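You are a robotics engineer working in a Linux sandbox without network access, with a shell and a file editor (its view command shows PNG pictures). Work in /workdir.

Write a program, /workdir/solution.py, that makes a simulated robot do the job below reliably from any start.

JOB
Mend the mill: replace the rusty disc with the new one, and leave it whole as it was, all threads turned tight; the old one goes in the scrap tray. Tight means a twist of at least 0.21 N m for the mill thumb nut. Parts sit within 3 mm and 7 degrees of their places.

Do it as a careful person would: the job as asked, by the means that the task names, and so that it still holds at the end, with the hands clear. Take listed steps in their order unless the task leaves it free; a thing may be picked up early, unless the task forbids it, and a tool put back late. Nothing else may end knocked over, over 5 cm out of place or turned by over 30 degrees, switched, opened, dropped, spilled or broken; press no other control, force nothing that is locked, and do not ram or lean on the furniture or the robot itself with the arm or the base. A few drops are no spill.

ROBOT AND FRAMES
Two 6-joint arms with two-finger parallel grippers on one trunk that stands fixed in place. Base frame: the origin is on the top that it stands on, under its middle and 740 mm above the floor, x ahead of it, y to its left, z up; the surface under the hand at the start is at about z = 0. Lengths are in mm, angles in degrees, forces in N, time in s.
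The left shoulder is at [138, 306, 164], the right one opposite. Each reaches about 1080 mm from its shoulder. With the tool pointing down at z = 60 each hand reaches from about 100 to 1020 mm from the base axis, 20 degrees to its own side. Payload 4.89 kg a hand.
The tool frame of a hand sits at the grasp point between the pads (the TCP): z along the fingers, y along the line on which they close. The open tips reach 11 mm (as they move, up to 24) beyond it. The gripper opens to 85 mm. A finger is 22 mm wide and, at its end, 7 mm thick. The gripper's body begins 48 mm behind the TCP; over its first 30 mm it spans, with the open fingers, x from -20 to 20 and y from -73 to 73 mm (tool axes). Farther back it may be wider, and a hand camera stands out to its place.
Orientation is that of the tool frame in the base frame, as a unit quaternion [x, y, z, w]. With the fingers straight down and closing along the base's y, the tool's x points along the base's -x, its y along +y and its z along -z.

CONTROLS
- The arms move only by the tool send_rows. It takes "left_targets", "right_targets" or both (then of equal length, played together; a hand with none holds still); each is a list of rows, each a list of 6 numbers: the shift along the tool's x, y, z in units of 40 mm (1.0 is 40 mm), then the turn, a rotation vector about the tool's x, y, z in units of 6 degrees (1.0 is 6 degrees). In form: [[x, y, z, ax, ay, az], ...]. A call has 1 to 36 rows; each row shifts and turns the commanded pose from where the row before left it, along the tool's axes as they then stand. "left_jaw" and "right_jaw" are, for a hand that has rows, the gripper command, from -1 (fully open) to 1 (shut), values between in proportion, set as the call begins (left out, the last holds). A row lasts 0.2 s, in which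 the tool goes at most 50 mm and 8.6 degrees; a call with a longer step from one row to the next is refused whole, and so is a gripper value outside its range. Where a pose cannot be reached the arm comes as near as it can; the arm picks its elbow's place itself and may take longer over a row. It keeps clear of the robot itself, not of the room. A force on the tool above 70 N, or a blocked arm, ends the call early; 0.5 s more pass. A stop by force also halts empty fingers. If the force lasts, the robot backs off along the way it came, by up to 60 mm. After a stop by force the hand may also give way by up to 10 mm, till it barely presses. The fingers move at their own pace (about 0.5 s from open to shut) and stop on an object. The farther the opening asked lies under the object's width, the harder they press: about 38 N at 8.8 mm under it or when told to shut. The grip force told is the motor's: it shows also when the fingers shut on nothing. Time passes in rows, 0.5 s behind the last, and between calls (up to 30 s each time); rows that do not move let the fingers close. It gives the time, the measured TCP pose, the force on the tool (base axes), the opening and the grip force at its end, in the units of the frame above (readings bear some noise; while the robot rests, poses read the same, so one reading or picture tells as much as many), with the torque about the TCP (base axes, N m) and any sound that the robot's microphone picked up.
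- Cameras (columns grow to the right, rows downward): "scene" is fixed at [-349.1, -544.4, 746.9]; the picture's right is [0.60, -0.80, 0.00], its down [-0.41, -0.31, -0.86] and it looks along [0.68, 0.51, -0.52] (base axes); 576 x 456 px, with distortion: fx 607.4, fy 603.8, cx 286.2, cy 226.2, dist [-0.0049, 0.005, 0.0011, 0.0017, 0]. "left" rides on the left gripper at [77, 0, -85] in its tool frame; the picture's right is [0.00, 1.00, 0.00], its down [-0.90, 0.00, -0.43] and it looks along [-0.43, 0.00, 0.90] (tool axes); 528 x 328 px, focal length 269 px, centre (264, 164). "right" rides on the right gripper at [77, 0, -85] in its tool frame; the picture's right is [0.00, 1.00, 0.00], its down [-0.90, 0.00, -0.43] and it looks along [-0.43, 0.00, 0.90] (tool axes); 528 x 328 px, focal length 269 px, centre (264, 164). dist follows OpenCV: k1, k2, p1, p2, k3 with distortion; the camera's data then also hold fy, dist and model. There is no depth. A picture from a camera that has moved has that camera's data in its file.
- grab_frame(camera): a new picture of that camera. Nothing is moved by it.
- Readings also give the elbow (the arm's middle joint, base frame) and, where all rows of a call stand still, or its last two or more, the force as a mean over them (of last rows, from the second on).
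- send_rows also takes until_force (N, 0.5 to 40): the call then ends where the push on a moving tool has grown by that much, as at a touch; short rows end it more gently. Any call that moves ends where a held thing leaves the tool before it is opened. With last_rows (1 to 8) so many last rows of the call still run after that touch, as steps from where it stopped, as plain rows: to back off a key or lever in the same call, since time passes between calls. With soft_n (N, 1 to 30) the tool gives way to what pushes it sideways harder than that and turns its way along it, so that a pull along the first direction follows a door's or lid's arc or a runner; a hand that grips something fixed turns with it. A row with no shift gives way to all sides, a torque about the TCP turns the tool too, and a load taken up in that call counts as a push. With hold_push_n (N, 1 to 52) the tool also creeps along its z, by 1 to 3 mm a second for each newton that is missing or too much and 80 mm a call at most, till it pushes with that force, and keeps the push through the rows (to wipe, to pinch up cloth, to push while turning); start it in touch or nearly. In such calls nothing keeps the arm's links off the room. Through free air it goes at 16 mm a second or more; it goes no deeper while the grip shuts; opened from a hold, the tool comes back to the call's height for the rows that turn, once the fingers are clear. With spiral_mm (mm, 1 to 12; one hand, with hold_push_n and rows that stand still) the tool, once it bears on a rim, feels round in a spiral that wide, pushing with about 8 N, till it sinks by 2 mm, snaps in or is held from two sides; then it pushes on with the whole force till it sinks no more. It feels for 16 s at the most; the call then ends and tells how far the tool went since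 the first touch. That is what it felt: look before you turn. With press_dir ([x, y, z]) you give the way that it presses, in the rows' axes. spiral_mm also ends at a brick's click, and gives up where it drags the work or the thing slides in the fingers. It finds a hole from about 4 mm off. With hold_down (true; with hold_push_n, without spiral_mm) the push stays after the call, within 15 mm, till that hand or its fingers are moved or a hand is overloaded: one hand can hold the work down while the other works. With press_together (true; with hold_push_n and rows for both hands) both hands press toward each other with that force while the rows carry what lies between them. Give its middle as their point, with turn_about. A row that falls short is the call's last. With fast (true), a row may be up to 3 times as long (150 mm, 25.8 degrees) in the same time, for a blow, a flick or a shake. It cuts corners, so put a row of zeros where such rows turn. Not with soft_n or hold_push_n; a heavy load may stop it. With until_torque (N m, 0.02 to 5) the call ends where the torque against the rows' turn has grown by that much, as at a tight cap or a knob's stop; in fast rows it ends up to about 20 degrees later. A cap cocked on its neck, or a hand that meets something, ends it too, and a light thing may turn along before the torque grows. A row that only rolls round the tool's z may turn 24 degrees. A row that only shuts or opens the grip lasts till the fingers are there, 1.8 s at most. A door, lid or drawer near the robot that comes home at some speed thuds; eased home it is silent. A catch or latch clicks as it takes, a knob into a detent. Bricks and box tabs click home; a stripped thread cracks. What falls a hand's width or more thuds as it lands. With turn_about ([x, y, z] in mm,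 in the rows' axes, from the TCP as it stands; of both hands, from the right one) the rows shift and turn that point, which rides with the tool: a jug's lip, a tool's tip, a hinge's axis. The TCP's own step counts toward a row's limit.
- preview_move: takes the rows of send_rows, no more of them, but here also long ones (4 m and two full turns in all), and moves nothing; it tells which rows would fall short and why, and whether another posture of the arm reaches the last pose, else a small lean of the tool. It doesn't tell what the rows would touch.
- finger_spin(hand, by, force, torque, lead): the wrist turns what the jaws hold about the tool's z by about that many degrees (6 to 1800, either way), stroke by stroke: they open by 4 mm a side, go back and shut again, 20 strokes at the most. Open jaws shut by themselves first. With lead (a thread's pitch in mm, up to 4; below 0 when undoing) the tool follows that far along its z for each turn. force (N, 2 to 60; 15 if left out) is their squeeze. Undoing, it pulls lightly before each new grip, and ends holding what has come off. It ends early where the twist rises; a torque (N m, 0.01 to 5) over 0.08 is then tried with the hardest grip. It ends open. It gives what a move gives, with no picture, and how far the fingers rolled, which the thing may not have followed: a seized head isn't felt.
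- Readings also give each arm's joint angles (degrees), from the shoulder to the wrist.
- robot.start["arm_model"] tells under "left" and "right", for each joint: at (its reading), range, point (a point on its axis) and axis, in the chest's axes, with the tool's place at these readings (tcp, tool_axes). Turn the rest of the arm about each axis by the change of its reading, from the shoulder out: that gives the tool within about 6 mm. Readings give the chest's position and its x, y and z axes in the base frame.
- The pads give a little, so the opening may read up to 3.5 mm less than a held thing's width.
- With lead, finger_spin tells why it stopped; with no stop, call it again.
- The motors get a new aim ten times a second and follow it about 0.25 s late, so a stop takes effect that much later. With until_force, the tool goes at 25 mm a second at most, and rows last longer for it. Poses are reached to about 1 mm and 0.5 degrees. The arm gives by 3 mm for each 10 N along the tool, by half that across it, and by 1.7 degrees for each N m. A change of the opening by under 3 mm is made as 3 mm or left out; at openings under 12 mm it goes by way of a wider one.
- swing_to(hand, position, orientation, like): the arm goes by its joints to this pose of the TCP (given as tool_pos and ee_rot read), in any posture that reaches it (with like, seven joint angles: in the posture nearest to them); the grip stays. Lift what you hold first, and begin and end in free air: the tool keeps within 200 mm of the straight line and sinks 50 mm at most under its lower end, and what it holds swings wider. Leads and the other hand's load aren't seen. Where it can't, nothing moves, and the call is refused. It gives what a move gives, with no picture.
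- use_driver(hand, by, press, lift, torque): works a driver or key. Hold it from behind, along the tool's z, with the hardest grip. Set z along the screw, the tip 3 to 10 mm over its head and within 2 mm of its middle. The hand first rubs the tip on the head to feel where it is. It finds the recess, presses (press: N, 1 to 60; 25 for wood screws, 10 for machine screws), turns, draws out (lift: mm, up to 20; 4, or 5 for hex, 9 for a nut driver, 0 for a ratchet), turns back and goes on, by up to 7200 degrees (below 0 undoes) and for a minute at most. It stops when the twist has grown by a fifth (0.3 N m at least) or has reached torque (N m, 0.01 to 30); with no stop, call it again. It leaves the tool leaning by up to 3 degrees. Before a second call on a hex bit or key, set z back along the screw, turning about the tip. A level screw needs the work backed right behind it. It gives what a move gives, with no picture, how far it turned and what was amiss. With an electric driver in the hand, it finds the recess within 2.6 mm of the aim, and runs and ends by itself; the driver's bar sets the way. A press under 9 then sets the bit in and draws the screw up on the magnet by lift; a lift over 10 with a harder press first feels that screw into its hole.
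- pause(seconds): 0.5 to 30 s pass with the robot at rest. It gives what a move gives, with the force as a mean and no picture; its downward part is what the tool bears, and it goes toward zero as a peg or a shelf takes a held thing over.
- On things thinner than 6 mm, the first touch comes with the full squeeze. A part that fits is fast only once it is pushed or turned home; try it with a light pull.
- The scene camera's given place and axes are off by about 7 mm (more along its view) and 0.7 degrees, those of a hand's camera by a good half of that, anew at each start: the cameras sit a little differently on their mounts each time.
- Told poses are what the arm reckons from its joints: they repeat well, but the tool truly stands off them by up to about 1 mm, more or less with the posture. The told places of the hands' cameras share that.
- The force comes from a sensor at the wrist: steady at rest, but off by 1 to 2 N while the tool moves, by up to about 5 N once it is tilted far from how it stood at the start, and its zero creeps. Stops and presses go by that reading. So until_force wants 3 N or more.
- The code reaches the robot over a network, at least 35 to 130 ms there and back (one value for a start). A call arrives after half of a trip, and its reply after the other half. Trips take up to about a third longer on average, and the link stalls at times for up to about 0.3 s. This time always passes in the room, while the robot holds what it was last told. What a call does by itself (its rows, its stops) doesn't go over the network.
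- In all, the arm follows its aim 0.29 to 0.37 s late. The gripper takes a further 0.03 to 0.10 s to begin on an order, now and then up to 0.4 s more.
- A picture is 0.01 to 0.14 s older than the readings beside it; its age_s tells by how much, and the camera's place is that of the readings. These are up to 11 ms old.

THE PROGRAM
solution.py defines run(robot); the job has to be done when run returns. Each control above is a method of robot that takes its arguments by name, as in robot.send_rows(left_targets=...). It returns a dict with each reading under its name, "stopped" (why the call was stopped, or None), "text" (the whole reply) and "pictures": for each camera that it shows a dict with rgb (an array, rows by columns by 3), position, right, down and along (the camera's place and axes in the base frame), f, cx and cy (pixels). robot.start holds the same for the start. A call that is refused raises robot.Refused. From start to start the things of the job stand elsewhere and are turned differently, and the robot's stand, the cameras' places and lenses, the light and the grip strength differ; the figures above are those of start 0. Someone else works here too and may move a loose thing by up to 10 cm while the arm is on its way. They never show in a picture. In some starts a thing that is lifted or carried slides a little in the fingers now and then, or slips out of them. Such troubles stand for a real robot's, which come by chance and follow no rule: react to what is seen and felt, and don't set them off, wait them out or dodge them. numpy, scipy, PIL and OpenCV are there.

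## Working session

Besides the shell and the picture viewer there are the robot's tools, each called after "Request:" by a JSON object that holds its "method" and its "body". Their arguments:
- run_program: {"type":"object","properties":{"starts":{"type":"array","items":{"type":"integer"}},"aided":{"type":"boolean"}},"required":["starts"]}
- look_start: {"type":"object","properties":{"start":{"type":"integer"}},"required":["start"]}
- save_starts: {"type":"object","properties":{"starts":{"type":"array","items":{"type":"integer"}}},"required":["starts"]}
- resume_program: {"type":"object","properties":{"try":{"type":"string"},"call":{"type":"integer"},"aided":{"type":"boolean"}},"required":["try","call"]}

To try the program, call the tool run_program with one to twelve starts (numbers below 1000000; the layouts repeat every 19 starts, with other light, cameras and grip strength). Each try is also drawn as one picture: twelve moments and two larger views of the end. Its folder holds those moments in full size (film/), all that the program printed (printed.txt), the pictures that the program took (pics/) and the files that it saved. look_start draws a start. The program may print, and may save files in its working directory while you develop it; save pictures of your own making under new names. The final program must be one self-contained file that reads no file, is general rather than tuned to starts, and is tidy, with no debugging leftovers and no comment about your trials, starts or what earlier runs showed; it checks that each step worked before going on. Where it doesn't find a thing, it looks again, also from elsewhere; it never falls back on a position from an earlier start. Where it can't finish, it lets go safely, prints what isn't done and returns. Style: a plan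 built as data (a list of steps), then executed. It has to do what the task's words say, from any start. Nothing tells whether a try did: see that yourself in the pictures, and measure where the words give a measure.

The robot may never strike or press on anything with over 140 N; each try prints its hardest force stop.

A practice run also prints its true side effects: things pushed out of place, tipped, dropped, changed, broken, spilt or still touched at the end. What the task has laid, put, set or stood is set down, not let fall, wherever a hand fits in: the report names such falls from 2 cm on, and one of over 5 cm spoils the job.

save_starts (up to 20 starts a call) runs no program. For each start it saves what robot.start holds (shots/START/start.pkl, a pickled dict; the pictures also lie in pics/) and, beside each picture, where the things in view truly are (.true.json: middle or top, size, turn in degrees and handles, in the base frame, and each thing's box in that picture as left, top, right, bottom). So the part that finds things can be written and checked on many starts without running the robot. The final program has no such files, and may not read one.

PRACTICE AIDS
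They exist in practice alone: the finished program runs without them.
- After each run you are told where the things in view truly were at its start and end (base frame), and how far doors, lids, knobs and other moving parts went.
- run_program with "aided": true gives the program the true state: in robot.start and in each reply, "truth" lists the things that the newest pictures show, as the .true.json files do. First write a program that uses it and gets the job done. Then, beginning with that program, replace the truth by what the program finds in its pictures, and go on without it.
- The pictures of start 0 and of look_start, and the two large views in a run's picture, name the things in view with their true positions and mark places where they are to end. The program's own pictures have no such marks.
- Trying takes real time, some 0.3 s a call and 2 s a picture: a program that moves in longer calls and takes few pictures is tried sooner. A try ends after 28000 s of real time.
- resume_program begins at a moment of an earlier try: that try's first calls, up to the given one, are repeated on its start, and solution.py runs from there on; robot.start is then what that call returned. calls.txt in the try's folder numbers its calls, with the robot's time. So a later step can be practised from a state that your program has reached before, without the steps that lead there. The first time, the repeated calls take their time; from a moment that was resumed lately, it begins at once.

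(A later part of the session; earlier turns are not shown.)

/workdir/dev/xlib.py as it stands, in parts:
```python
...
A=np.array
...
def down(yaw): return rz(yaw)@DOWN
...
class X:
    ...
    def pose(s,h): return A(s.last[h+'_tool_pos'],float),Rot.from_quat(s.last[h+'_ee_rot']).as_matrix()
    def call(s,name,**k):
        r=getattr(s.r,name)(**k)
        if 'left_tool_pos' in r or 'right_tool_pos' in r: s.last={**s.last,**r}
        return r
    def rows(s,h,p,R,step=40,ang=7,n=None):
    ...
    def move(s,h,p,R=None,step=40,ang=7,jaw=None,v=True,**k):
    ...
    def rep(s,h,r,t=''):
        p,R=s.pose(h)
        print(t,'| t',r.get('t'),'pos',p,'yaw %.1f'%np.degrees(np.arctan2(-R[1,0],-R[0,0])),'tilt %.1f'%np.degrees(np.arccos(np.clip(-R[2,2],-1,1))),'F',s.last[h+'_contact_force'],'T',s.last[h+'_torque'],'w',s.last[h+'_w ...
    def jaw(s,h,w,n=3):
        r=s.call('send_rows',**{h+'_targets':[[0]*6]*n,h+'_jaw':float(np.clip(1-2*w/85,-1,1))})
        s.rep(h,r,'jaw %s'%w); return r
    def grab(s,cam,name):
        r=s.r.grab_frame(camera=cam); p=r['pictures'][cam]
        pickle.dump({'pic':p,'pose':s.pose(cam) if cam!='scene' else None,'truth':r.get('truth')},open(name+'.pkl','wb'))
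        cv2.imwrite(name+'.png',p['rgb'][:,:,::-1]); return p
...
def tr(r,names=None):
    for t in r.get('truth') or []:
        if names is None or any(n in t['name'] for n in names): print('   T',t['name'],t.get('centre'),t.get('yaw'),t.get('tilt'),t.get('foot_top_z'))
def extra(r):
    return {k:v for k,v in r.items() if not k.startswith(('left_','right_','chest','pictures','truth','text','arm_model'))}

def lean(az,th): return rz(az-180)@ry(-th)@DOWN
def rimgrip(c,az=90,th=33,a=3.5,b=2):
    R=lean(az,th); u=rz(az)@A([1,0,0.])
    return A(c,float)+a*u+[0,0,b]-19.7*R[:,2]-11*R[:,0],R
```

View /workdir/v/a.png

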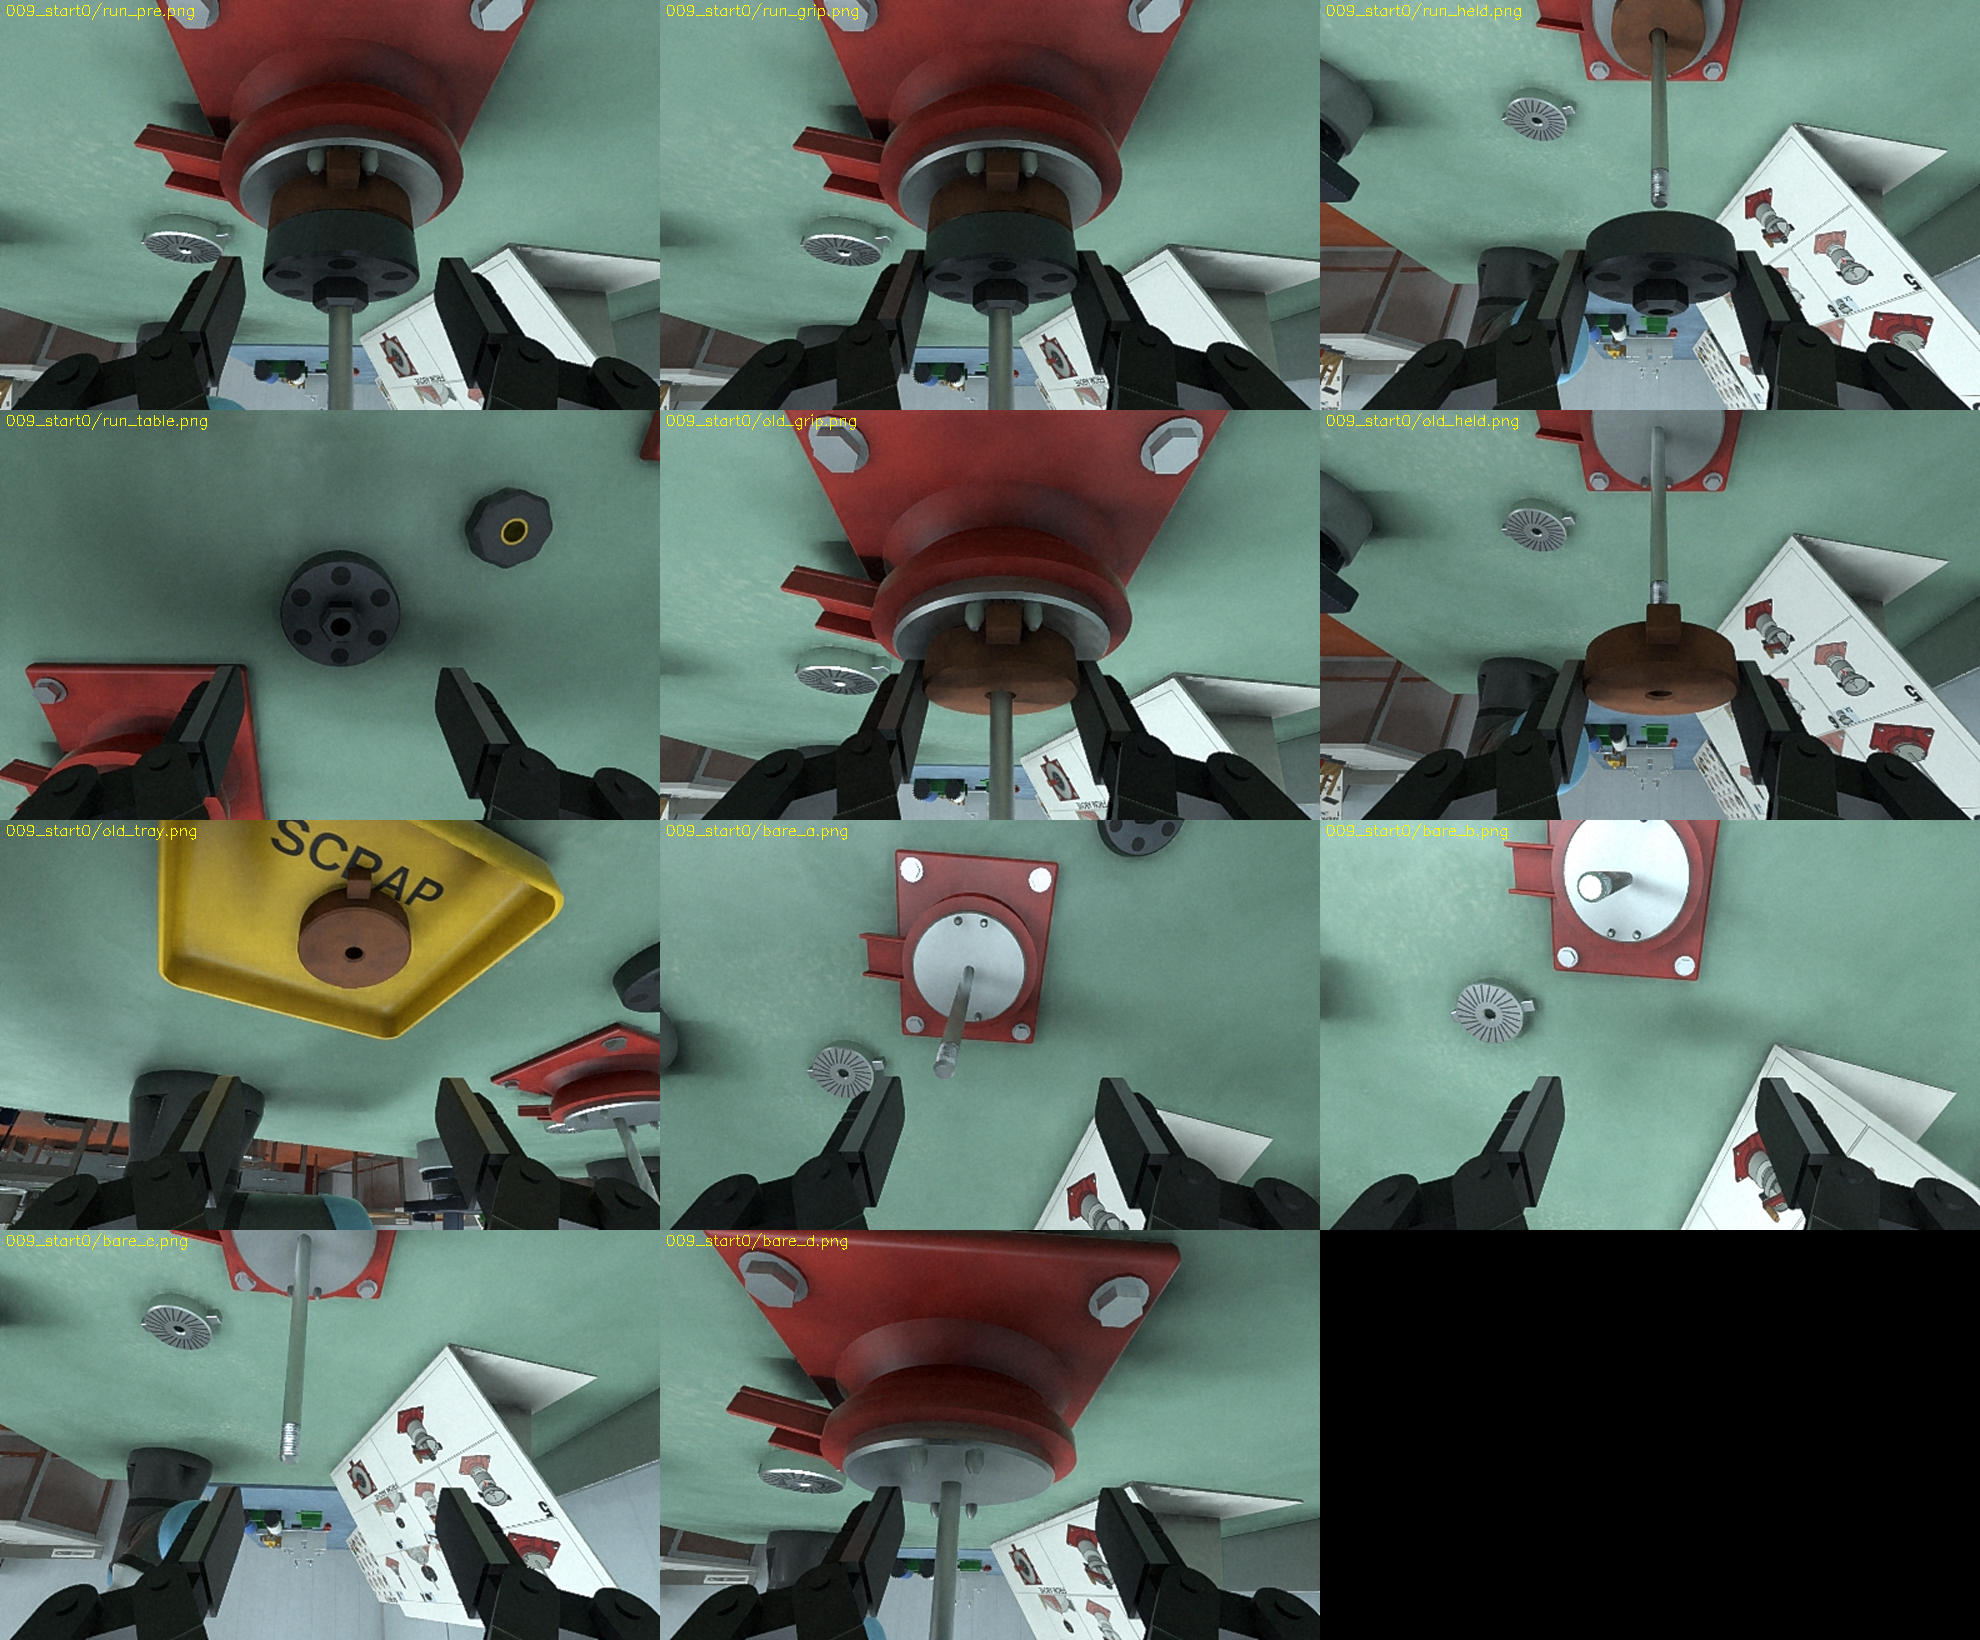

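```bash
cd /workdir; grep -n "43[0-9]\.\|44[0-9]\." runs/009_start0/calls.txt | head -14; cat > dev/e9.py <<'EOF'
def run(robot):
    x=X(robot)
    m=A([320,90,0.]); Z=A([0,0,1.])
    h='left'
    p0,R0=x.pose(h)
    for az in (20,45,60,90,0):
        q,R=rimgrip([380,390,4],az=az)
        print(az,robot.preview_move(left_targets=x.rows(h,q+200*Z,R))['text'])
    q,R=rimgrip([380,390,4],az=20)
    r=x.move(h,q+200*Z,R); print(r['text'],extra(r))
    x.cmd[h]=x.pose(h)
    r=x.move(h,q+100*Z,R); print(r['left_joint angles'],extra(r))
    print(robot.preview_move(left_targets=x.rows(h,q+300*Z,R)))
EOF
cat dev/xlib.py dev/e9.py > solution.py
```

```text
170:170 430.5 s send_rows
171:171 430.5 s grab_frame
172:172 431.4 s send_rows
173:173 432.3 s send_rows
174:174 433.9 s send_rows
175:175 436.4 s send_rows
176:176 436.4 s grab_frame
177:177 436.5 s grab_frame
178:178 439.4 s send_rows
179:179 441.1 s send_rows
180:180 442.6 s send_rows
181:181 444.1 s send_rows
182:182 445.4 s send_rows
183:183 445.4 s grab_frame
```

Request:
{"method": "resume_program", "body": {"try": "runs/009_start0", "call": 175, "aided": true}}

```text
start 0: the program ran to its end; ended at 440 s after 8 calls; force stops 0; side effects: cm disc rusty is still touched; picture: runs/010_start0/film.png
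truly, at the start (base frame, mm): new disc middle [207.0, -25.0, 8.0], turned -167.0 degrees; feed auger middle [320.0, 90.0, 115.0], turned -90.0 degrees; corn hopper middle [320.0, 90.0, 89.0], turned -90.0 degrees; mill crank middle [320.0, 50.0, 170.0], turned -90.0 degrees; mill thumb nut middle [320.0, 90.0, 171.0], turned -90.0 degrees; scrap top [380.0, 390.0, 4.0], turned -90.0 degrees; corn mill leaflet middle [507.0, -264.0, 133.0], turned -102.0 degrees; scrap tray middle [380.0, 390.0, 13.0], turned -90.0 degrees
truly, at the end (base frame, mm): new disc middle [207.0, -25.0, 8.0], turned -167.0 degrees; mill runner middle [430.0, 200.0, 13.0], turned -90.0 degrees; scrap tray middle [380.0, 390.0, 13.0], turned -90.0 degrees; corn mill leaflet middle [507.0, -264.0, 133.0], turned -102.0 degrees
5] | t 439.5 pos [381.8 374.8 227.3] yaw -155.9 tilt 33.0 F [0.2, -0.6, -2.9] T [0.07, 0.03, -0.02] w 56.2 37.6 
t: 439.5
left_tool_pos: [381.8, 374.8, 227.3]
left_ee_rot: [0.938, 0.2, -0.278, 0.058]
left_contact_force: [0.2, -0.6, -2.9]
left_torque: [0.07, 0.03, -0.02]
left_width: 56.2
left_finger_force: 37.6
left_joint angles: [-18.6, -5.5, 0.0, 110.6, 72.2, 87.2, -175.4]
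left_elbow: [23.9, 400.0, 586.9]
left hand out of reach, approached as far as the arm can: row 11 (row 11: joint 6 at its end (1 is at the shoulder); short by 17.0 mm and 4.0 degrees)
right_tool_pos: [329.2, -479.8, 429.7]
right_ee_rot: [0.0, 1.0, 0.0, 0.0]
right_contact_force: [-0.2, 0.5, 0.3]
right_torque: [-0.05, -0.02, 0.0]
right_width: 85.3
right_finger_force: 0.1
right_joint angles: [-41.6, -31.6, 0.0, 99.8, 68.1, 90.0, -41.6]
right_elbow: [-102.2, -267.3, 526.0]
left joints allow a turn about the tool's z of: [0.0, -350.0]
chest position: [-0.1, 0.3, 164.0]
chest axes: [[1.0, 0.0, 0.0], [0.0, 1.0, 0.0], [0.0, 0.0, 1.0]] {'stopped': None, 't': 439.5, 'left hand out of reach, approached as far as the arm can': 'row 11 (row 11: joint 6 at its end (1 is at the shoulder); short by 17.0 mm and 4.0 degrees)', "left joints allow a turn about the tool's z of": [0.0, -350.0]}
move [384.7 391.7 128.5] | t 440.4 pos [383.  376.3 205. ] yaw -156.1 tilt 33.1 F [0.9, -1.0, -2.3] T [0.14, 0.06, -0.05] w 56.2 38.0 
[-18.4, -4.1, 0.0, 112.8, 75.6, 87.8, -175.4] {'stopped': None, 't': 440.4, 'left hand out of reach, approached as far as the arm can': 'row 1 (row 1: joint 6 at its end (1 is at the shoulder); short by 12.0 mm and 1.0 degrees)', "left joints allow a turn about the tool's z of": [0.0, -350.0]}
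{'stopped': None, 'text': 'every row is in reach', 'every row is in reach': '', 'truth': [{'name': 'new disc', 'centre': [207.0, -25.0, 8.0], 'size': [74.0, 56.0, 16.0], 'yaw': -167.0, 'tilt': 0, 'foot_top_z': [0.0, 16.0]}, {'name': 'mill runner', 'centre': [430.0, 200.0, 13.0], 'size': [56.0, 56.0, 25.0], 'yaw': -90.0, 'tilt': 0, 'foot_top_z': [0.0, 25.0]}, {'name': 'rusty disc', 'centre': [377.0, 374.0, 188.0], 'size': [74.0, 56.0, 16.0], 'yaw': -157.0, 'tilt': 1, 'foot_top_z': [180.0, 197.0]}, {'name': 'scrap tray', 'centre': [380.0, 390.0, 13.0], 'size': [150.0, 130.0, 25.0], 'yaw': -90.0, 'tilt': 0, 'foot_top_z': [0.0, 25.0]}, {'name': 'corn mill leaflet', 'centre': [507.0, -264.0, 133.0], 'size': [420.0, 193.0, 265.0], 'yaw': -102.0, 'tilt': 0, 'foot_top_z': [0.0, 265.0]}], 'pictures': {}}
```

```bash
cd /workdir; d=$(ls -d runs/* | tail -1); cut -c1-330 $d/printed.txt | grep -v "^right\|^chest" | head -22
```

```text
20 left hand would fall short: row 11 (row 11: joint 6 at its end (1 is at the shoulder); short by 17.0 mm and 4.0 degrees; another posture of the arm reaches the last pose)
45 every row is in reach
60 every row is in reach
90 every row is in reach
0 left hand would fall short: row 11, 12, 13 (row 11: joint 6 at its end (1 is at the shoulder); short by 10.0 mm and 3.0 degrees; another posture of the arm reaches the last pose)
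move [384.7 391.7 228.5] | t 439.5 pos [381.8 374.8 227.3] yaw -155.9 tilt 33.0 F [0.2, -0.6, -2.9] T [0.07, 0.03, -0.02] w 56.2 37.6 
t: 439.5
left_tool_pos: [381.8, 374.8, 227.3]
left_ee_rot: [0.938, 0.2, -0.278, 0.058]
left_contact_force: [0.2, -0.6, -2.9]
left_torque: [0.07, 0.03, -0.02]
left_width: 56.2
left_finger_force: 37.6
left_joint angles: [-18.6, -5.5, 0.0, 110.6, 72.2, 87.2, -175.4]
left_elbow: [23.9, 400.0, 586.9]
left hand out of reach, approached as far as the arm can: row 11 (row 11: joint 6 at its end (1 is at the shoulder); short by 17.0 mm and 4.0 degrees)
left joints allow a turn about the tool's z of: [0.0, -350.0]
move [384.7 391.7 128.5] | t 440.4 pos [383.  376.3 205. ] yaw -156.1 tilt 33.1 F [0.9, -1.0, -2.3] T [0.14, 0.06, -0.05] w 56.2 38.0 
[-18.4, -4.1, 0.0, 112.8, 75.6, 87.8, -175.4] {'stopped': None, 't': 440.4, 'left hand out of reach, approached as far as the arm can': 'row 1 (row 1: joint 6 at its end (1 is at the shoulder); short by 12.0 mm and 1.0 degrees)', "left joints allow a turn about the tool's z of": [0.0, -350.0]}
{'stopped': None, 'text': 'every row is in reach', 'every row is in reach': '', 'truth': [{'name': 'new disc', 'centre': [207.0, -25.0, 8.0], 'size': [74.0, 56.0, 16.0], 'yaw': -167.0, 'tilt': 0, 'foot_top_z': [0.0, 16.0]}, {'name': 'mill runner', 'centre': [430.0, 200.0, 13.0], 'size': [56.0, 56.0, 25.0], 'yaw': -90.0, 'tilt': 
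```

```bash
cd /workdir; cat > dev/e10.py <<'EOF'
def run(robot):
    x=X(robot)
    m=A([320,90,0.]); Z=A([0,0,1.])
    h='left'
    def T(*n): tr(robot.grab_frame(camera=h),n)
    x.move(h,[380,380,120],lean(45,20)); x.cmd[h]=x.pose(h)
    x.move(h,[380,300,260],down(-90))
    x.move(h,[207,-25,260],down(13))
    x.move(h,[207,-25,70],down(13)); x.grab(h,'new_top')
    x.move(h,[207,-25,22.5],down(13),step=15)
    x.jaw(h,0,5); x.grab(h,'new_vgrip')
    x.move(h,[207,-25,260],down(13))
    x.move(h,[330,230,260],down(-90))
    x.move(h,[330,230,30],down(-90)); x.move(h,[330,230,15],down(-90),step=3,until_force=4)
    x.jaw(h,72); x.move(h,[330,230,70],down(-90)); x.grab(h,'new_top2'); T('new')
    p,R=rimgrip([330,230,0])
    x.move(h,p+50*Z,R); x.move(h,p,R,step=10); x.jaw(h,0,5); x.grab(h,'new_grip')
    x.move(h,p+200*Z,R)
    p,R=rimgrip(m)
    x.move(h,p+200*Z,R); x.grab(h,'new_held'); T('new')
    for off in ([0,0,0],[1.5,0,0],[2.5,0,0],[3.5,0,0],[0,2.5,0]):
        x.move(h,p+185*Z+off,R,v=False)
        x.move(h,p+165*Z+off,R,step=3,until_force=5); T('new')
        x.move(h,p+185*Z+off,R,v=False)
    x.move(h,p+185*Z,R,v=False)
    x.move(h,p+165*Z,R,step=3,until_force=5)
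    x.move(h,p+62*Z,R,step=5,until_force=6)
    x.move(h,p+40*Z,R,step=3,until_force=6); x.grab(h,'new_in')
    x.jaw(h,72); T('new')
    x.move(h,p+220*Z,R)
    q,R=rimgrip([430,200,0])
    x.move(h,q+220*Z,R); x.move(h,q+30*Z,R); x.move(h,q,R,step=10); x.jaw(h,0,5); x.move(h,q+200*Z,R)
    x.move(h,p+200*Z,R); x.move(h,p+185*Z,R); x.move(h,p+165*Z,R,step=3,until_force=5)
    x.move(h,p+56*Z,R,step=5,until_force=6);x.jaw(h,72); T('new','runner')
    x.move(h,p+220*Z,R)
    # auger
    x.move(h,[622,221,240],down(-90),jaw=1-100/85); x.move(h,[622,221,100],down(-90)); x.move(h,[622,221,68],down(-90),step=10); x.jaw(h,0,5)
    x.move(h,[622,221,270],down(-90)); x.move(h,m+270*Z,down(-90)); x.move(h,m+253*Z,down(-90))
    x.move(h,m+225*Z,down(-90),step=3,until_force=5)
    x.move(h,m+162*Z,down(-90),step=5,until_force=5)
    for d in (0,4,8,12,20):
        x.move(h,m+160*Z,down(-90+d),v=False)
        x.move(h,m+140*Z,down(-90+d),step=3,until_force=5); T('auger','runner')
        x.move(h,m+160*Z,down(-90+d),v=False,step=5)
EOF
cat dev/xlib.py dev/e10.py > solution.py
```

```text
(no output)
```

Request:
{"method": "resume_program", "body": {"try": "runs/009_start0", "call": 182, "aided": true}}

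```text
start 0: the program ran to its end; ended at 561 s after 93 calls; force stops 0; side effects: cm auger is still touched; picture: runs/011_start0/film.png
truly, at the start (base frame, mm): new disc middle [207.0, -25.0, 8.0], turned -167.0 degrees; feed auger middle [320.0, 90.0, 115.0], turned -90.0 degrees; corn hopper middle [320.0, 90.0, 89.0], turned -90.0 degrees; mill crank middle [320.0, 50.0, 170.0], turned -90.0 degrees; mill thumb nut middle [320.0, 90.0, 171.0], turned -90.0 degrees; scrap top [380.0, 390.0, 4.0], turned -90.0 degrees; corn mill leaflet middle [507.0, -264.0, 133.0], turned -102.0 degrees; scrap tray middle [380.0, 390.0, 13.0], turned -90.0 degrees
truly, at the end (base frame, mm): new disc middle [321.0, 90.0, 54.0], turned 90.0 degrees; mill runner middle [320.0, 90.0, 74.0], turned -90.0 degrees; feed auger middle [320.0, 90.0, 131.0], turned -70.0 degrees; scrap tray middle [380.0, 390.0, 13.0], turned -90.0 degrees; corn mill leaflet middle [507.0, -264.0, 133.0], turned -102.0 degrees
 67.1] yaw -90.2 tilt 0.2 F [0.5, -0.6, 1.1] T [0.09, 0.04, 0.01] w 50.4 0.0 
jaw 0 | t 530.3 pos [622.3 220.6  67.1] yaw -90.2 tilt 0.2 F [0.4, -1.3, 1.1] T [0.2, 0.02, 0.0] w 29.9 38.5 
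move [622 221 270] | t 532.2 pos [622.1 221.4 269.8] yaw -90.2 tilt 0.2 F [0.5, -0.5, -0.8] T [0.09, 0.09, 0.0] w 29.9 37.5 
move [320.  90. 270.] | t 534.6 pos [319.6  90.3 270.1] yaw -90.2 tilt 0.2 F [0.7, 0.0, -1.3] T [0.01, 0.12, -0.02] w 29.9 37.5 
move [320.  90. 253.] | t 535.5 pos [319.9  90.3 253.4] yaw -90.2 tilt 0.2 F [0.6, -0.4, -0.5] T [0.08, 0.1, 0.02] w 29.9 37.5 
move [320.  90. 225.] | t 538.2 pos [319.7  90.2 225.7] yaw -90.2 tilt 0.2 F [0.6, -0.8, 0.2] T [0.1, 0.1, 0.0] w 29.9 37.7 
move [320.  90. 162.] | t 541.5 pos [319.9  89.8 162.7] yaw -90.2 tilt 0.2 F [-0.1, -0.4, -0.2] T [0.07, -0.02, 0.01] w 29.9 37.4 
move [320.  90. 140.] | t 544.5 pos [319.9  89.8 145.1] yaw -90.2 tilt 0.2 F [-0.5, -0.7, 1.1] T [0.06, -0.07, -0.01] w 29.9 38.0 stopped in row 7 (left hand): the force on the tool changed by as much as was asked; the c
   T mill runner [320.0, 89.0, 74.0] -90.0 0 [62.0, 87.0]
   T feed auger [320.0, 90.0, 115.0] -90.0 0 [78.0, 153.0]
move [320.  90. 140.] | t 548.7 pos [319.8  89.8 144.9] yaw -85.9 tilt 0.2 F [0.6, -0.8, 0.9] T [0.08, 0.06, 0.0] w 29.9 37.4 stopped in row 7 (left hand): the force on the tool changed by as much as was asked; the c
   T mill runner [320.0, 90.0, 74.0] -90.0 0 [62.0, 87.0]
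   T feed auger [320.0, 90.0, 115.0] -86.0 0 [78.0, 153.0]
move [320.  90. 140.] | t 552.8 pos [320.3  90.  150.9] yaw -82.2 tilt 0.1 F [0.8, -0.3, 1.9] T [0.07, 0.16, 0.02] w 29.9 38.1 stopped in row 5 (left hand): the force on the tool changed by as much as was asked; the c
   T mill runner [320.0, 90.0, 74.0] -90.0 0 [62.0, 87.0]
   T feed auger [320.0, 90.0, 121.0] -82.0 0 [84.0, 159.0]
move [320.  90. 140.] | t 556.4 pos [320.1  90.  150.9] yaw -78.3 tilt 0.2 F [0.4, -0.8, 1.2] T [0.13, 0.07, 0.0] w 29.9 37.4 stopped in row 5 (left hand): the force on the tool changed by as much as was asked; the c
   T mill runner [320.0, 90.0, 74.0] -90.0 0 [62.0, 87.0]
   T feed auger [320.0, 90.0, 121.0] -78.0 0 [84.0, 159.0]
move [320.  90. 140.] | t 560.1 pos [320.2  90.2 151.1] yaw -70.3 tilt 0.2 F [0.5, -0.6, 1.5] T [0.1, 0.06, 0.0] w 29.9 37.9 stopped in row 5 (left hand): the force on the tool changed by as much as was asked; the c
   T mill runner [320.0, 90.0, 74.0] -90.0 0 [62.0, 87.0]
   T feed auger [320.0, 90.0, 122.0] -70.0 0 [84.0, 159.0]
```

```bash
cd /workdir; d=$(ls -d runs/* | tail -1); cut -c1-175 $d/printed.txt | sed -n '5,56p' | grep -v "w 72\|w 50"; tail -1 $d/calls.txt
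```

```text
jaw 0 | t 457.6 pos [207.  -24.4  23.2] yaw 13.2 tilt 0.4 F [-0.7, -0.3, 0.7] T [0.03, -0.01, 0.01] w 56.2 37.6 
move [207 -25 260] | t 459.6 pos [207.2 -23.4 261.6] yaw 13.2 tilt 0.4 F [0.4, -0.2, -2.8] T [0.03, 0.07, -0.01] w 56.2 38.2 
move [330 230 260] | t 463.2 pos [330.2 230.8 260.6] yaw -89.8 tilt 0.5 F [-0.1, -0.4, -2.9] T [0.06, -0.02, 0.01] w 56.2 38.0 
move [330 230  30] | t 465.1 pos [329.8 230.7  30.9] yaw -90.3 tilt 0.0 F [0.0, -0.3, -2.7] T [0.05, 0.02, -0.01] w 56.2 37.5 
move [330 230  15] | t 466.6 pos [330.4 230.1  23.2] yaw -90.3 tilt 0.2 F [0.0, -0.8, -2.1] T [0.13, 0.02, 0.0] w 56.2 37.6 stopped in row 5 (left hand): the force on the tool
   T new disc [330.0, 231.0, 8.0] 90.0 0 [0.0, 16.0]
jaw 0 | t 474.5 pos [329.2 235.   25. ] yaw -89.8 tilt 33.0 F [0.4, 0.4, 2.3] T [0.08, 0.02, 0.05] w 56.2 37.2 
move [330.  235.  224.5] | t 476.2 pos [329.6 234.7 224.3] yaw -89.7 tilt 32.9 F [-0.2, 0.5, -1.8] T [0.02, -0.02, 0.03] w 56.2 37.7 
move [320.   95.  224.5] | t 477.7 pos [319.2  94.4 225.1] yaw -89.8 tilt 33.0 F [0.1, 0.9, -1.7] T [-0.02, 0.01, 0.0] w 56.2 37.5 
   T new disc [319.0, 91.0, 208.0] 89.0 0 [200.0, 216.0]
move [320.   95.  189.5] | t 480.7 pos [320.   94.9 190.1] yaw -89.8 tilt 33.1 F [2.3, -2.3, -1.2] T [0.01, 0.06, -0.01] w 56.2 37.8 
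   T new disc [320.0, 91.0, 173.0] 89.0 0 [165.0, 181.0]
move [321.5  95.  189.5] | t 484.1 pos [321.2  94.6 202. ] yaw -89.8 tilt 33.0 F [-0.3, 0.8, -1.4] T [0.05, -0.04, 0.04] w 56.2 37.7 stopped in row 5 (left hand): the force on
   T new disc [321.0, 91.0, 185.0] 89.0 0 [177.0, 193.0]
move [322.5  95.  189.5] | t 487.3 pos [322.8  95.3 203.5] yaw -89.8 tilt 33.0 F [0.1, 0.7, -0.5] T [0.11, 0.02, 0.02] w 56.2 37.3 stopped in row 4 (left hand): the force on t
   T new disc [323.0, 91.0, 186.0] 89.0 0 [178.0, 194.0]
move [323.5  95.  189.5] | t 490.6 pos [322.8  95.4 203.4] yaw -89.8 tilt 33.0 F [0.2, 0.5, -1.1] T [0.08, 0.02, 0.02] w 56.2 37.8 stopped in row 5 (left hand): the force on t
   T new disc [323.0, 92.0, 186.0] 89.0 0 [178.0, 194.0]
move [320.   97.5 189.5] | t 493.9 pos [321.   97.1 203.4] yaw -89.8 tilt 33.0 F [0.6, 0.8, -0.7] T [0.09, 0.08, -0.03] w 56.2 38.0 stopped in row 4 (left hand): the force on 
   T new disc [321.0, 93.0, 186.0] 89.0 0 [178.0, 194.0]
move [320.   95.  189.5] | t 497.2 pos [319.8  95.4 202. ] yaw -89.8 tilt 33.0 F [0.9, 0.1, -1.4] T [0.1, 0.1, -0.05] w 56.2 37.3 stopped in row 5 (left hand): the force on th
move [320.   95.   86.5] | t 498.2 pos [319.5  95.2 201.7] yaw -89.8 tilt 33.0 F [0.8, -0.8, -0.4] T [0.01, -0.01, 0.02] w 56.2 37.5 stopped in row 2 (left hand): the force on
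move [320.   95.   64.5] | t 499.4 pos [319.5  94.9 200.9] yaw -89.9 tilt 33.3 F [0.2, 0.4, -1.7] T [0.05, 0.03, 0.0] w 56.2 37.6 stopped in row 3 (left hand): the force on th
   T new disc [321.0, 90.0, 54.0] 90.0 0 [46.0, 62.0]
jaw 0 | t 508.3 pos [429.3 205.3  24.5] yaw -90.0 tilt 33.1 F [-0.3, 1.0, 2.0] T [0.06, -0.07, 0.07] w 56.2 37.6 
move [430.  205.  224.5] | t 510.1 pos [429.5 205.6 223.9] yaw -89.9 tilt 33.1 F [-0.7, -0.1, -1.8] T [0.1, -0.07, 0.08] w 56.2 37.6 
move [320.   95.  224.5] | t 511.6 pos [319.8  95.7 224.8] yaw -89.9 tilt 33.1 F [-0.1, 0.6, -1.5] T [0.04, -0.01, 0.03] w 56.2 37.8 
move [320.   95.  209.5] | t 512.5 pos [319.8  95.4 210. ] yaw -89.9 tilt 33.1 F [0.6, 0.2, -0.5] T [0.19, 0.07, 0.01] w 56.2 37.6 
move [320.   95.  189.5] | t 514.5 pos [320.3  95.9 189.9] yaw -90.0 tilt 33.1 F [0.1, 0.5, -1.0] T [0.09, 0.02, 0.01] w 56.2 37.5 
move [320.   95.   80.5] | t 519.6 pos [319.9  94.7  86.3] yaw -89.9 tilt 33.1 F [0.6, 0.6, -0.9] T [0.13, 0.07, 0.0] w 56.2 38.0 stopped in row 22 (left hand): the force on t
   T new disc [321.0, 90.0, 54.0] 90.0 0 [46.0, 62.0]
   T mill runner [320.0, 89.0, 74.0] -90.0 0 [62.0, 87.0]
jaw 0 | t 530.3 pos [622.3 220.6  67.1] yaw -90.2 tilt 0.2 F [0.4, -1.3, 1.1] T [0.2, 0.02, 0.0] w 29.9 38.5 
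move [622 221 270] | t 532.2 pos [622.1 221.4 269.8] yaw -90.2 tilt 0.2 F [0.5, -0.5, -0.8] T [0.09, 0.09, 0.0] w 29.9 37.5 
move [320.  90. 270.] | t 534.6 pos [319.6  90.3 270.1] yaw -90.2 tilt 0.2 F [0.7, 0.0, -1.3] T [0.01, 0.12, -0.02] w 29.9 37.5 
move [320.  90. 253.] | t 535.5 pos [319.9  90.3 253.4] yaw -90.2 tilt 0.2 F [0.6, -0.4, -0.5] T [0.08, 0.1, 0.02] w 29.9 37.5 
move [320.  90. 225.] | t 538.2 pos [319.7  90.2 225.7] yaw -90.2 tilt 0.2 F [0.6, -0.8, 0.2] T [0.1, 0.1, 0.0] w 29.9 37.7 
275 561.3 s send_rows
```

```bash
cd /workdir; cat > dev/e11.py <<'EOF'
def run(robot):
    x=X(robot)
    m=A([320,90,0.]); Z=A([0,0,1.])
    h='left'
    def T(*n): tr(robot.grab_frame(camera=h),n)
    def raw(t,rows,**k):
        r=x.call('send_rows',left_targets=rows,**k); x.rep(h,r,t); print('    ',{k:v for k,v in extra(r).items() if 'allow' not in k}); x.cmd[h]=x.pose(h); return r
    x.move(h,m+152*Z,down(-70),step=3)
    raw('twist',[[0,0,0,0,0,.4]]*12,hold_push_n=4); T('auger','runner')
    x.move(h,m+140*Z,down(-90),step=3,until_force=5); T('auger','runner')
    x.move(h,m+255*Z,down(-90),step=10)
    for off in ([2,0,0],[-2,2.5,0]):
        x.move(h,m+253*Z+off,down(-90))
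        x.move(h,m+235*Z+off,down(-90),step=3,until_force=4)
        raw('spiral',[[0]*6]*3,hold_push_n=8,spiral_mm=5); T('auger')
        x.move(h,m+255*Z,down(-90),step=10)
    x.move(h,m+225*Z,down(-90),step=3,until_force=5)
    x.move(h,m+140*Z,down(-90),step=5,until_force=5); T('auger','runner')
    x.jaw(h,50); x.move(h,m+250*Z,down(-90))
    x.move(h,[560,569.5,250],down(0)); x.move(h,[560,569.5,200],down(90),jaw=1-70/85); x.move(h,[560,569.5,100],down(90),step=20); x.jaw(h,0,5)
    x.move(h,[560,569.5,300],down(90),step=20); x.move(h,m+[0,69.5,300],down(90),step=25); T('hopper')
    x.move(h,m+[0,69.5,160],down(90),step=5,until_force=6)
    for off in ([0,0,0],[2,0,0],[3,0,0],[0,-4,0]):
        x.move(h,m+[0,69.5,155]+off,down(90),step=5,v=False)
        x.move(h,m+[0,69.5,133]+off,down(90),step=3,until_force=6); T('hopper')
        x.move(h,m+[0,69.5,155]+off,down(90),step=5,v=False)
    x.move(h,m+[0,69.5,155],down(90),step=5,v=False)
    x.move(h,m+[0,69.5,133],down(90),step=3,until_force=6); T('hopper')
    x.jaw(h,35); x.move(h,m+[0,69.5,250],down(90)); x.move(h,[500,300,250],down(0))
    x.move(h,[560,330.5,100],down(-90),jaw=1-80/85); x.move(h,[560,330.5,26],down(-90),step=15); x.jaw(h,0,5)
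    x.move(h,[560,330.5,230],down(-90)); x.move(h,m+[0,-27.5,230],down(-90)); x.move(h,m+[0,-27.5,208],down(-90)); T('crank')
    x.move(h,m+[0,-27.5,160],down(-90),step=3,until_force=5); T('crank','auger')
EOF
cat dev/xlib.py dev/e11.py > solution.py
```

```text
(no output)
```

Request:
{"method": "resume_program", "body": {"try": "runs/011_start0", "call": 275, "aided": true}}

```text
start 0: the program ran to its end; ended at 679 s after 60 calls; force stops 0; side effects: cm crank is still touched; picture: runs/012_start0/film.png
truly, at the start (base frame, mm): new disc middle [207.0, -25.0, 8.0], turned -167.0 degrees; feed auger middle [320.0, 90.0, 115.0], turned -90.0 degrees; corn hopper middle [320.0, 90.0, 89.0], turned -90.0 degrees; mill crank middle [320.0, 50.0, 170.0], turned -90.0 degrees; mill thumb nut middle [320.0, 90.0, 171.0], turned -90.0 degrees; scrap top [380.0, 390.0, 4.0], turned -90.0 degrees; corn mill leaflet middle [507.0, -264.0, 133.0], turned -102.0 degrees; scrap tray middle [380.0, 390.0, 13.0], turned -90.0 degrees
truly, at the end (base frame, mm): mill runner middle [320.0, 90.0, 74.0], turned -92.0 degrees; feed auger middle [320.0, 90.0, 115.0], turned -90.0 degrees; corn hopper middle [319.0, 90.0, 89.0], turned -90.0 degrees; mill crank middle [320.0, 50.0, 172.0], turned -90.0 degrees; scrap tray middle [380.0, 390.0, 13.0], turned -90.0 degrees; corn mill leaflet middle [507.0, -264.0, 133.0], turned -102.0 degrees
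(left hand): the force on the tool changed by as much as was asked; the c
   T corn hopper [322.0, 90.0, 89.0] -90.0 0 [39.0, 140.0]
move [323.  159.5 133. ] | t 648.0 pos [322.5 159.7 138. ] yaw 89.8 tilt 0.5 F [0.1, -0.5, -1.5] T [0.25, 0.1, -0.04] w 7.9 37.7 stopped in row 8 (left hand): the force on the tool changed by as much as was asked; the c
   T corn hopper [322.0, 90.0, 90.0] -90.0 1 [39.0, 140.0]
move [320.  155.5 133. ] | t 652.2 pos [320.2 155.9 144. ] yaw 90.0 tilt 0.5 F [0.2, 0.2, -1.7] T [0.17, 0.03, 0.0] w 7.9 37.7 stopped in row 6 (left hand): the force on the tool changed by as much as was asked; the c
   T corn hopper [320.0, 87.0, 94.0] -90.0 1 [43.0, 146.0]
move [320.  159.5 133. ] | t 656.8 pos [320.5 159.2 138.1] yaw 89.8 tilt 0.7 F [0.8, -0.1, -1.5] T [0.17, 0.1, 0.01] w 7.9 37.8 stopped in row 8 (left hand): the force on the tool changed by as much as was asked; the c
   T corn hopper [320.0, 90.0, 89.0] -90.0 0 [39.0, 140.0]
jaw 35 | t 658.3 pos [320.  158.7 138.3] yaw 89.9 tilt 0.6 F [0.3, -0.1, 0.7] T [0.01, 0.05, 0.01] w 35.3 0.0 
move [320.  159.5 250. ] | t 659.6 pos [319.6 158.7 249.9] yaw 89.9 tilt 0.4 F [0.8, -0.6, 0.5] T [0.08, 0.12, 0.0] w 35.3 0.1 
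move [500 300 250] | t 662.8 pos [500.1 299.5 248.6] yaw -0.1 tilt 0.7 F [-0.2, -0.3, 0.1] T [0.04, -0.03, 0.0] w 35.3 0.1 
move [560.  330.5 100. ] | t 666.2 pos [558.6 330.5  99.1] yaw -90.0 tilt 0.4 F [0.7, -0.9, 0.5] T [0.12, 0.09, 0.01] w 40.0 0.0 
move [560.  330.5  26. ] | t 667.9 pos [558.5 330.3  24.9] yaw -90.0 tilt 0.4 F [0.3, -0.7, 1.1] T [0.09, 0.04, 0.01] w 40.0 0.1 
jaw 0 | t 669.9 pos [558.4 330.4  24.9] yaw -90.0 tilt 0.4 F [0.1, -1.4, 1.3] T [0.19, -0.02, 0.02] w 15.8 37.8 
move [560.  330.5 230. ] | t 671.8 pos [559.2 330.8 229.3] yaw -90.0 tilt 0.4 F [0.0, -0.3, -0.6] T [0.09, 0.0, -0.03] w 15.8 37.9 
move [320.   62.5 230. ] | t 674.3 pos [319.8  62.  230.2] yaw -90.0 tilt 0.4 F [0.3, 0.0, -0.3] T [0.02, 0.06, -0.01] w 15.8 37.8 
move [320.   62.5 208. ] | t 675.1 pos [319.9  62.  208.7] yaw -90.0 tilt 0.4 F [0.3, -0.6, 0.2] T [0.11, 0.05, 0.01] w 15.8 38.3 
   T mill crank [320.0, 50.0, 210.0] -90.0 0 [184.0, 236.0]
move [320.   62.5 160. ] | t 678.7 pos [319.7  62.2 170.3] yaw -90.0 tilt 0.4 F [0.2, -0.6, 0.1] T [0.14, -0.04, -0.02] w 15.8 38.0 stopped in row 15 (left hand): the force on the tool changed by as much as was asked; the 
   T feed auger [320.0, 90.0, 115.0] -90.0 0 [78.0, 153.0]
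   T mill crank [320.0, 50.0, 172.0] -90.0 0 [145.0, 198.0]
```

```bash
cd /workdir; d=$(ls -d runs/* | tail -1); cut -c1-330 $d/printed.txt | sed 's/stopped in row.*changed.*/STOP/' | head -44; tail -1 $d/calls.txt
```

```text
move [320.  90. 152.] | t 562.5 pos [319.8  90.4 152.7] yaw -69.8 tilt 0.2 F [0.7, -0.3, 0.2] T [0.05, 0.11, 0.02] w 29.9 37.6 
twist | t 565.6 pos [320.1  89.9 146.4] yaw -98.4 tilt 0.2 F [0.5, -0.2, 1.4] T [0.04, 0.09, 0.01] w 29.9 38.0 
     {'stopped': None, 't': 565.6}
   T mill runner [320.0, 90.0, 74.0] -92.0 0 [62.0, 87.0]
   T feed auger [320.0, 90.0, 117.0] -98.0 0 [79.0, 154.0]
move [320.  90. 140.] | t 566.9 pos [320.   89.7 144.6] yaw -94.6 tilt 0.0 F [0.2, -0.3, 0.5] T [0.11, 0.07, 0.02] w 29.9 37.4 STOP
   T mill runner [320.0, 90.0, 74.0] -92.0 0 [62.0, 87.0]
   T feed auger [320.0, 90.0, 115.0] -95.0 0 [78.0, 153.0]
move [320.  90. 255.] | t 570.0 pos [319.6  89.6 255.5] yaw -94.6 tilt 0.1 F [0.2, -0.5, -1.1] T [0.08, 0.03, 0.01] w 29.9 37.4 
move [322.  90. 253.] | t 570.9 pos [322.2  90.2 252.6] yaw -94.6 tilt 0.0 F [0.2, -1.2, -0.3] T [0.16, 0.03, -0.01] w 29.9 37.6 
move [322.  90. 235.] | t 572.8 pos [321.9  89.9 235.1] yaw -94.6 tilt 0.2 F [-0.3, -0.9, -0.3] T [0.11, -0.01, 0.02] w 29.9 37.7 
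spiral | t 583.9 pos [320.4  90.1 155.2] yaw -94.6 tilt 0.7 F [-0.5, 0.0, -0.5] T [-0.03, -0.02, 0.0] w 29.9 37.4 
     {'stopped': None, 't': 583.9, 'the left tool went since the first touch': [-1.0, 0.2, -63.8]}
   T feed auger [320.0, 90.0, 126.0] -95.0 1 [88.0, 164.0]
move [320.  90. 255.] | t 586.6 pos [319.1  89.9 255. ] yaw -90.1 tilt 0.2 F [0.2, 0.0, -1.3] T [0.0, 0.02, -0.01] w 29.9 38.0 
move [318.   92.5 253. ] | t 587.5 pos [316.9  92.5 253.3] yaw -90.2 tilt 0.2 F [0.2, -0.3, -0.8] T [0.04, 0.04, -0.01] w 29.9 38.1 
move [318.   92.5 235. ] | t 589.3 pos [316.9  92.5 235.9] yaw -90.2 tilt 0.2 F [0.2, -0.6, 1.6] T [0.09, 0.07, 0.01] w 29.9 37.9 
spiral | t 599.0 pos [319.8  90.4 154.9] yaw -90.2 tilt 1.3 F [0.0, -1.2, -0.6] T [0.17, 0.0, 0.01] w 29.9 37.9 
     {'stopped': None, 't': 599.0, 'the left tool went since the first touch': [3.1, -2.0, -80.9]}
   T feed auger [320.0, 90.0, 126.0] -90.0 0 [88.0, 163.0]
move [320.  90. 255.] | t 601.9 pos [320.9  89.9 254.9] yaw -90.1 tilt 0.3 F [-0.1, -0.5, -1.3] T [0.11, -0.01, -0.01] w 29.9 38.0 
move [320.  90. 225.] | t 604.6 pos [320.7  89.7 225.5] yaw -90.1 tilt 0.3 F [1.0, -0.9, -0.6] T [0.14, 0.12, 0.0] w 29.9 37.7 
move [320.  90. 140.] | t 608.8 pos [320.3  89.7 144.4] yaw -90.2 tilt 0.3 F [0.8, -1.0, 0.7] T [0.07, 0.15, 0.01] w 29.9 38.0 STOP
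   T mill runner [320.0, 90.0, 74.0] -92.0 0 [62.0, 87.0]
   T feed auger [320.0, 90.0, 115.0] -90.0 0 [78.0, 153.0]
jaw 50 | t 610.3 pos [320.3  89.7 144.4] yaw -89.7 tilt 0.3 F [0.5, -0.5, 0.3] T [0.06, 0.07, 0.02] w 50.0 0.0 
move [320.  90. 250.] | t 611.6 pos [320.5  90.4 250.3] yaw -89.7 tilt 0.3 F [-0.1, -0.6, 0.9] T [0.09, 0.0, -0.01] w 50.0 0.0 
move [560.  569.5 250. ] | t 615.1 pos [560.2 570.9 248.2] yaw 0.3 tilt 0.6 F [-0.4, -1.1, 0.0] T [0.17, -0.06, 0.0] w 50.0 0.0 
move [560.  569.5 200. ] | t 618.3 pos [559.7 569.9 199.1] yaw 90.0 tilt 0.4 F [0.1, -0.7, 0.6] T [0.12, 0.01, 0.01] w 35.3 0.0 
move [560.  569.5 100. ] | t 620.0 pos [559.2 570.3  98.4] yaw 90.0 tilt 0.3 F [0.2, -0.6, 0.5] T [0.08, 0.03, 0.01] w 35.3 0.1 
jaw 0 | t 621.9 pos [558.9 570.3  99. ] yaw 90.0 tilt 0.3 F [0.1, 0.2, 0.4] T [0.16, 0.01, 0.02] w 7.9 37.7 
move [560.  569.5 300. ] | t 624.5 pos [560.1 569.9 298.6] yaw 90.0 tilt 0.5 F [0.2, -0.8, -3.3] T [0.31, 0.01, -0.02] w 7.9 37.3 
move [320.  159.5 300. ] | t 629.2 pos [320.7 160.1 300.7] yaw 90.0 tilt 0.4 F [1.2, 0.3, -2.1] T [0.16, 0.17, 0.01] w 7.9 37.8 
   T corn hopper [320.0, 90.0, 252.0] -90.0 0 [201.0, 303.0]
move [320.  159.5 160. ] | t 635.5 pos [320.4 159.9 160.9] yaw 90.0 tilt 0.5 F [0.2, -0.7, -1.7] T [0.27, 0.02, 0.0] w 7.9 37.5 
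move [320.  159.5 133. ] | t 638.8 pos [320.  160.  137.7] yaw 90.0 tilt 0.4 F [-0.2, -0.3, -1.4] T [0.2, -0.08, 0.0] w 7.9 37.6 STOP
   T corn hopper [320.0, 90.0, 89.0] -90.0 0 [39.0, 140.0]
move [322.  159.5 133. ] | t 643.4 pos [322.1 159.9 138. ] yaw 90.0 tilt 0.4 F [0.3, -0.5, -1.9] T [0.24, 0.04, 0.0] w 7.9 37.6 STOP
   T corn hopper [322.0, 90.0, 89.0] -90.0 0 [39.0, 140.0]
move [323.  159.5 133. ] | t 648.0 pos [322.5 159.7 138. ] yaw 89.8 tilt 0.5 F [0.1, -0.5, -1.5] T [0.25, 0.1, -0.04] w 7.9 37.7 STOP
   T corn hopper [322.0, 90.0, 90.0] -90.0 1 [39.0, 140.0]
move [320.  155.5 133. ] | t 652.2 pos [320.2 155.9 144. ] yaw 90.0 tilt 0.5 F [0.2, 0.2, -1.7] T [0.17, 0.03, 0.0] w 7.9 37.7 STOP
   T corn hopper [320.0, 87.0, 94.0] -90.0 1 [43.0, 146.0]
move [320.  159.5 133. ] | t 656.8 pos [320.5 159.2 138.1] yaw 89.8 tilt 0.7 F [0.8, -0.1, -1.5] T [0.17, 0.1, 0.01] w 7.9 37.8 STOP
335 678.8 s grab_frame
```

```bash
cd /workdir; cat > dev/e12.py <<'EOF'
def run(robot):
    x=X(robot)
    m=A([320,90,0.]); Z=A([0,0,1.])
    h='left'
    def T(*n): tr(robot.grab_frame(camera=h),n)
    def raw(t,rows,**k):
        r=x.call('send_rows',left_targets=rows,**k); x.rep(h,r,t); print('    ',{k:v for k,v in extra(r).items() if 'allow' not in k}); return r
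    x.jaw(h,40); T('crank')
    x.move(h,m+[0,-27,250],down(-90))
    x.move(h,[500,240,250],down(-135),jaw=1-100/85); x.move(h,[500,240,50],down(-135)); x.move(h,[500,240,26],down(-135),step=10); x.jaw(h,0,5)
    x.move(h,[500,240,240],down(-135)); x.move(h,m+240*Z,down(-135)); x.move(h,m+210*Z,down(-135)); T('nut')
    x.move(h,m+185*Z,down(-135),step=3,until_force=4); T('nut')
    # tool +z turn = clockwise seen from above: first unwind the wrist counter-clockwise
    raw('back',[[0,0,0,0,0,-4]]*10,hold_push_n=3); T('nut')
    for i in range(11):
        r=raw('fwd',[[0,0,1.25*24/360/40,0,0,4]]*10,until_torque=0.15,**({'hold_push_n':3} if i<2 else {})); T('nut','crank')
        if r['stopped']: break
        raw('open',[[0]*6],left_jaw=1-2*42/85)
        raw('ret',[[0,0,0,0,0,-3.75]]*10)
        raw('shut',[[0]*6],left_jaw=1)
EOF
cat dev/xlib.py dev/e12.py > solution.py
```

```text
(no output)
```

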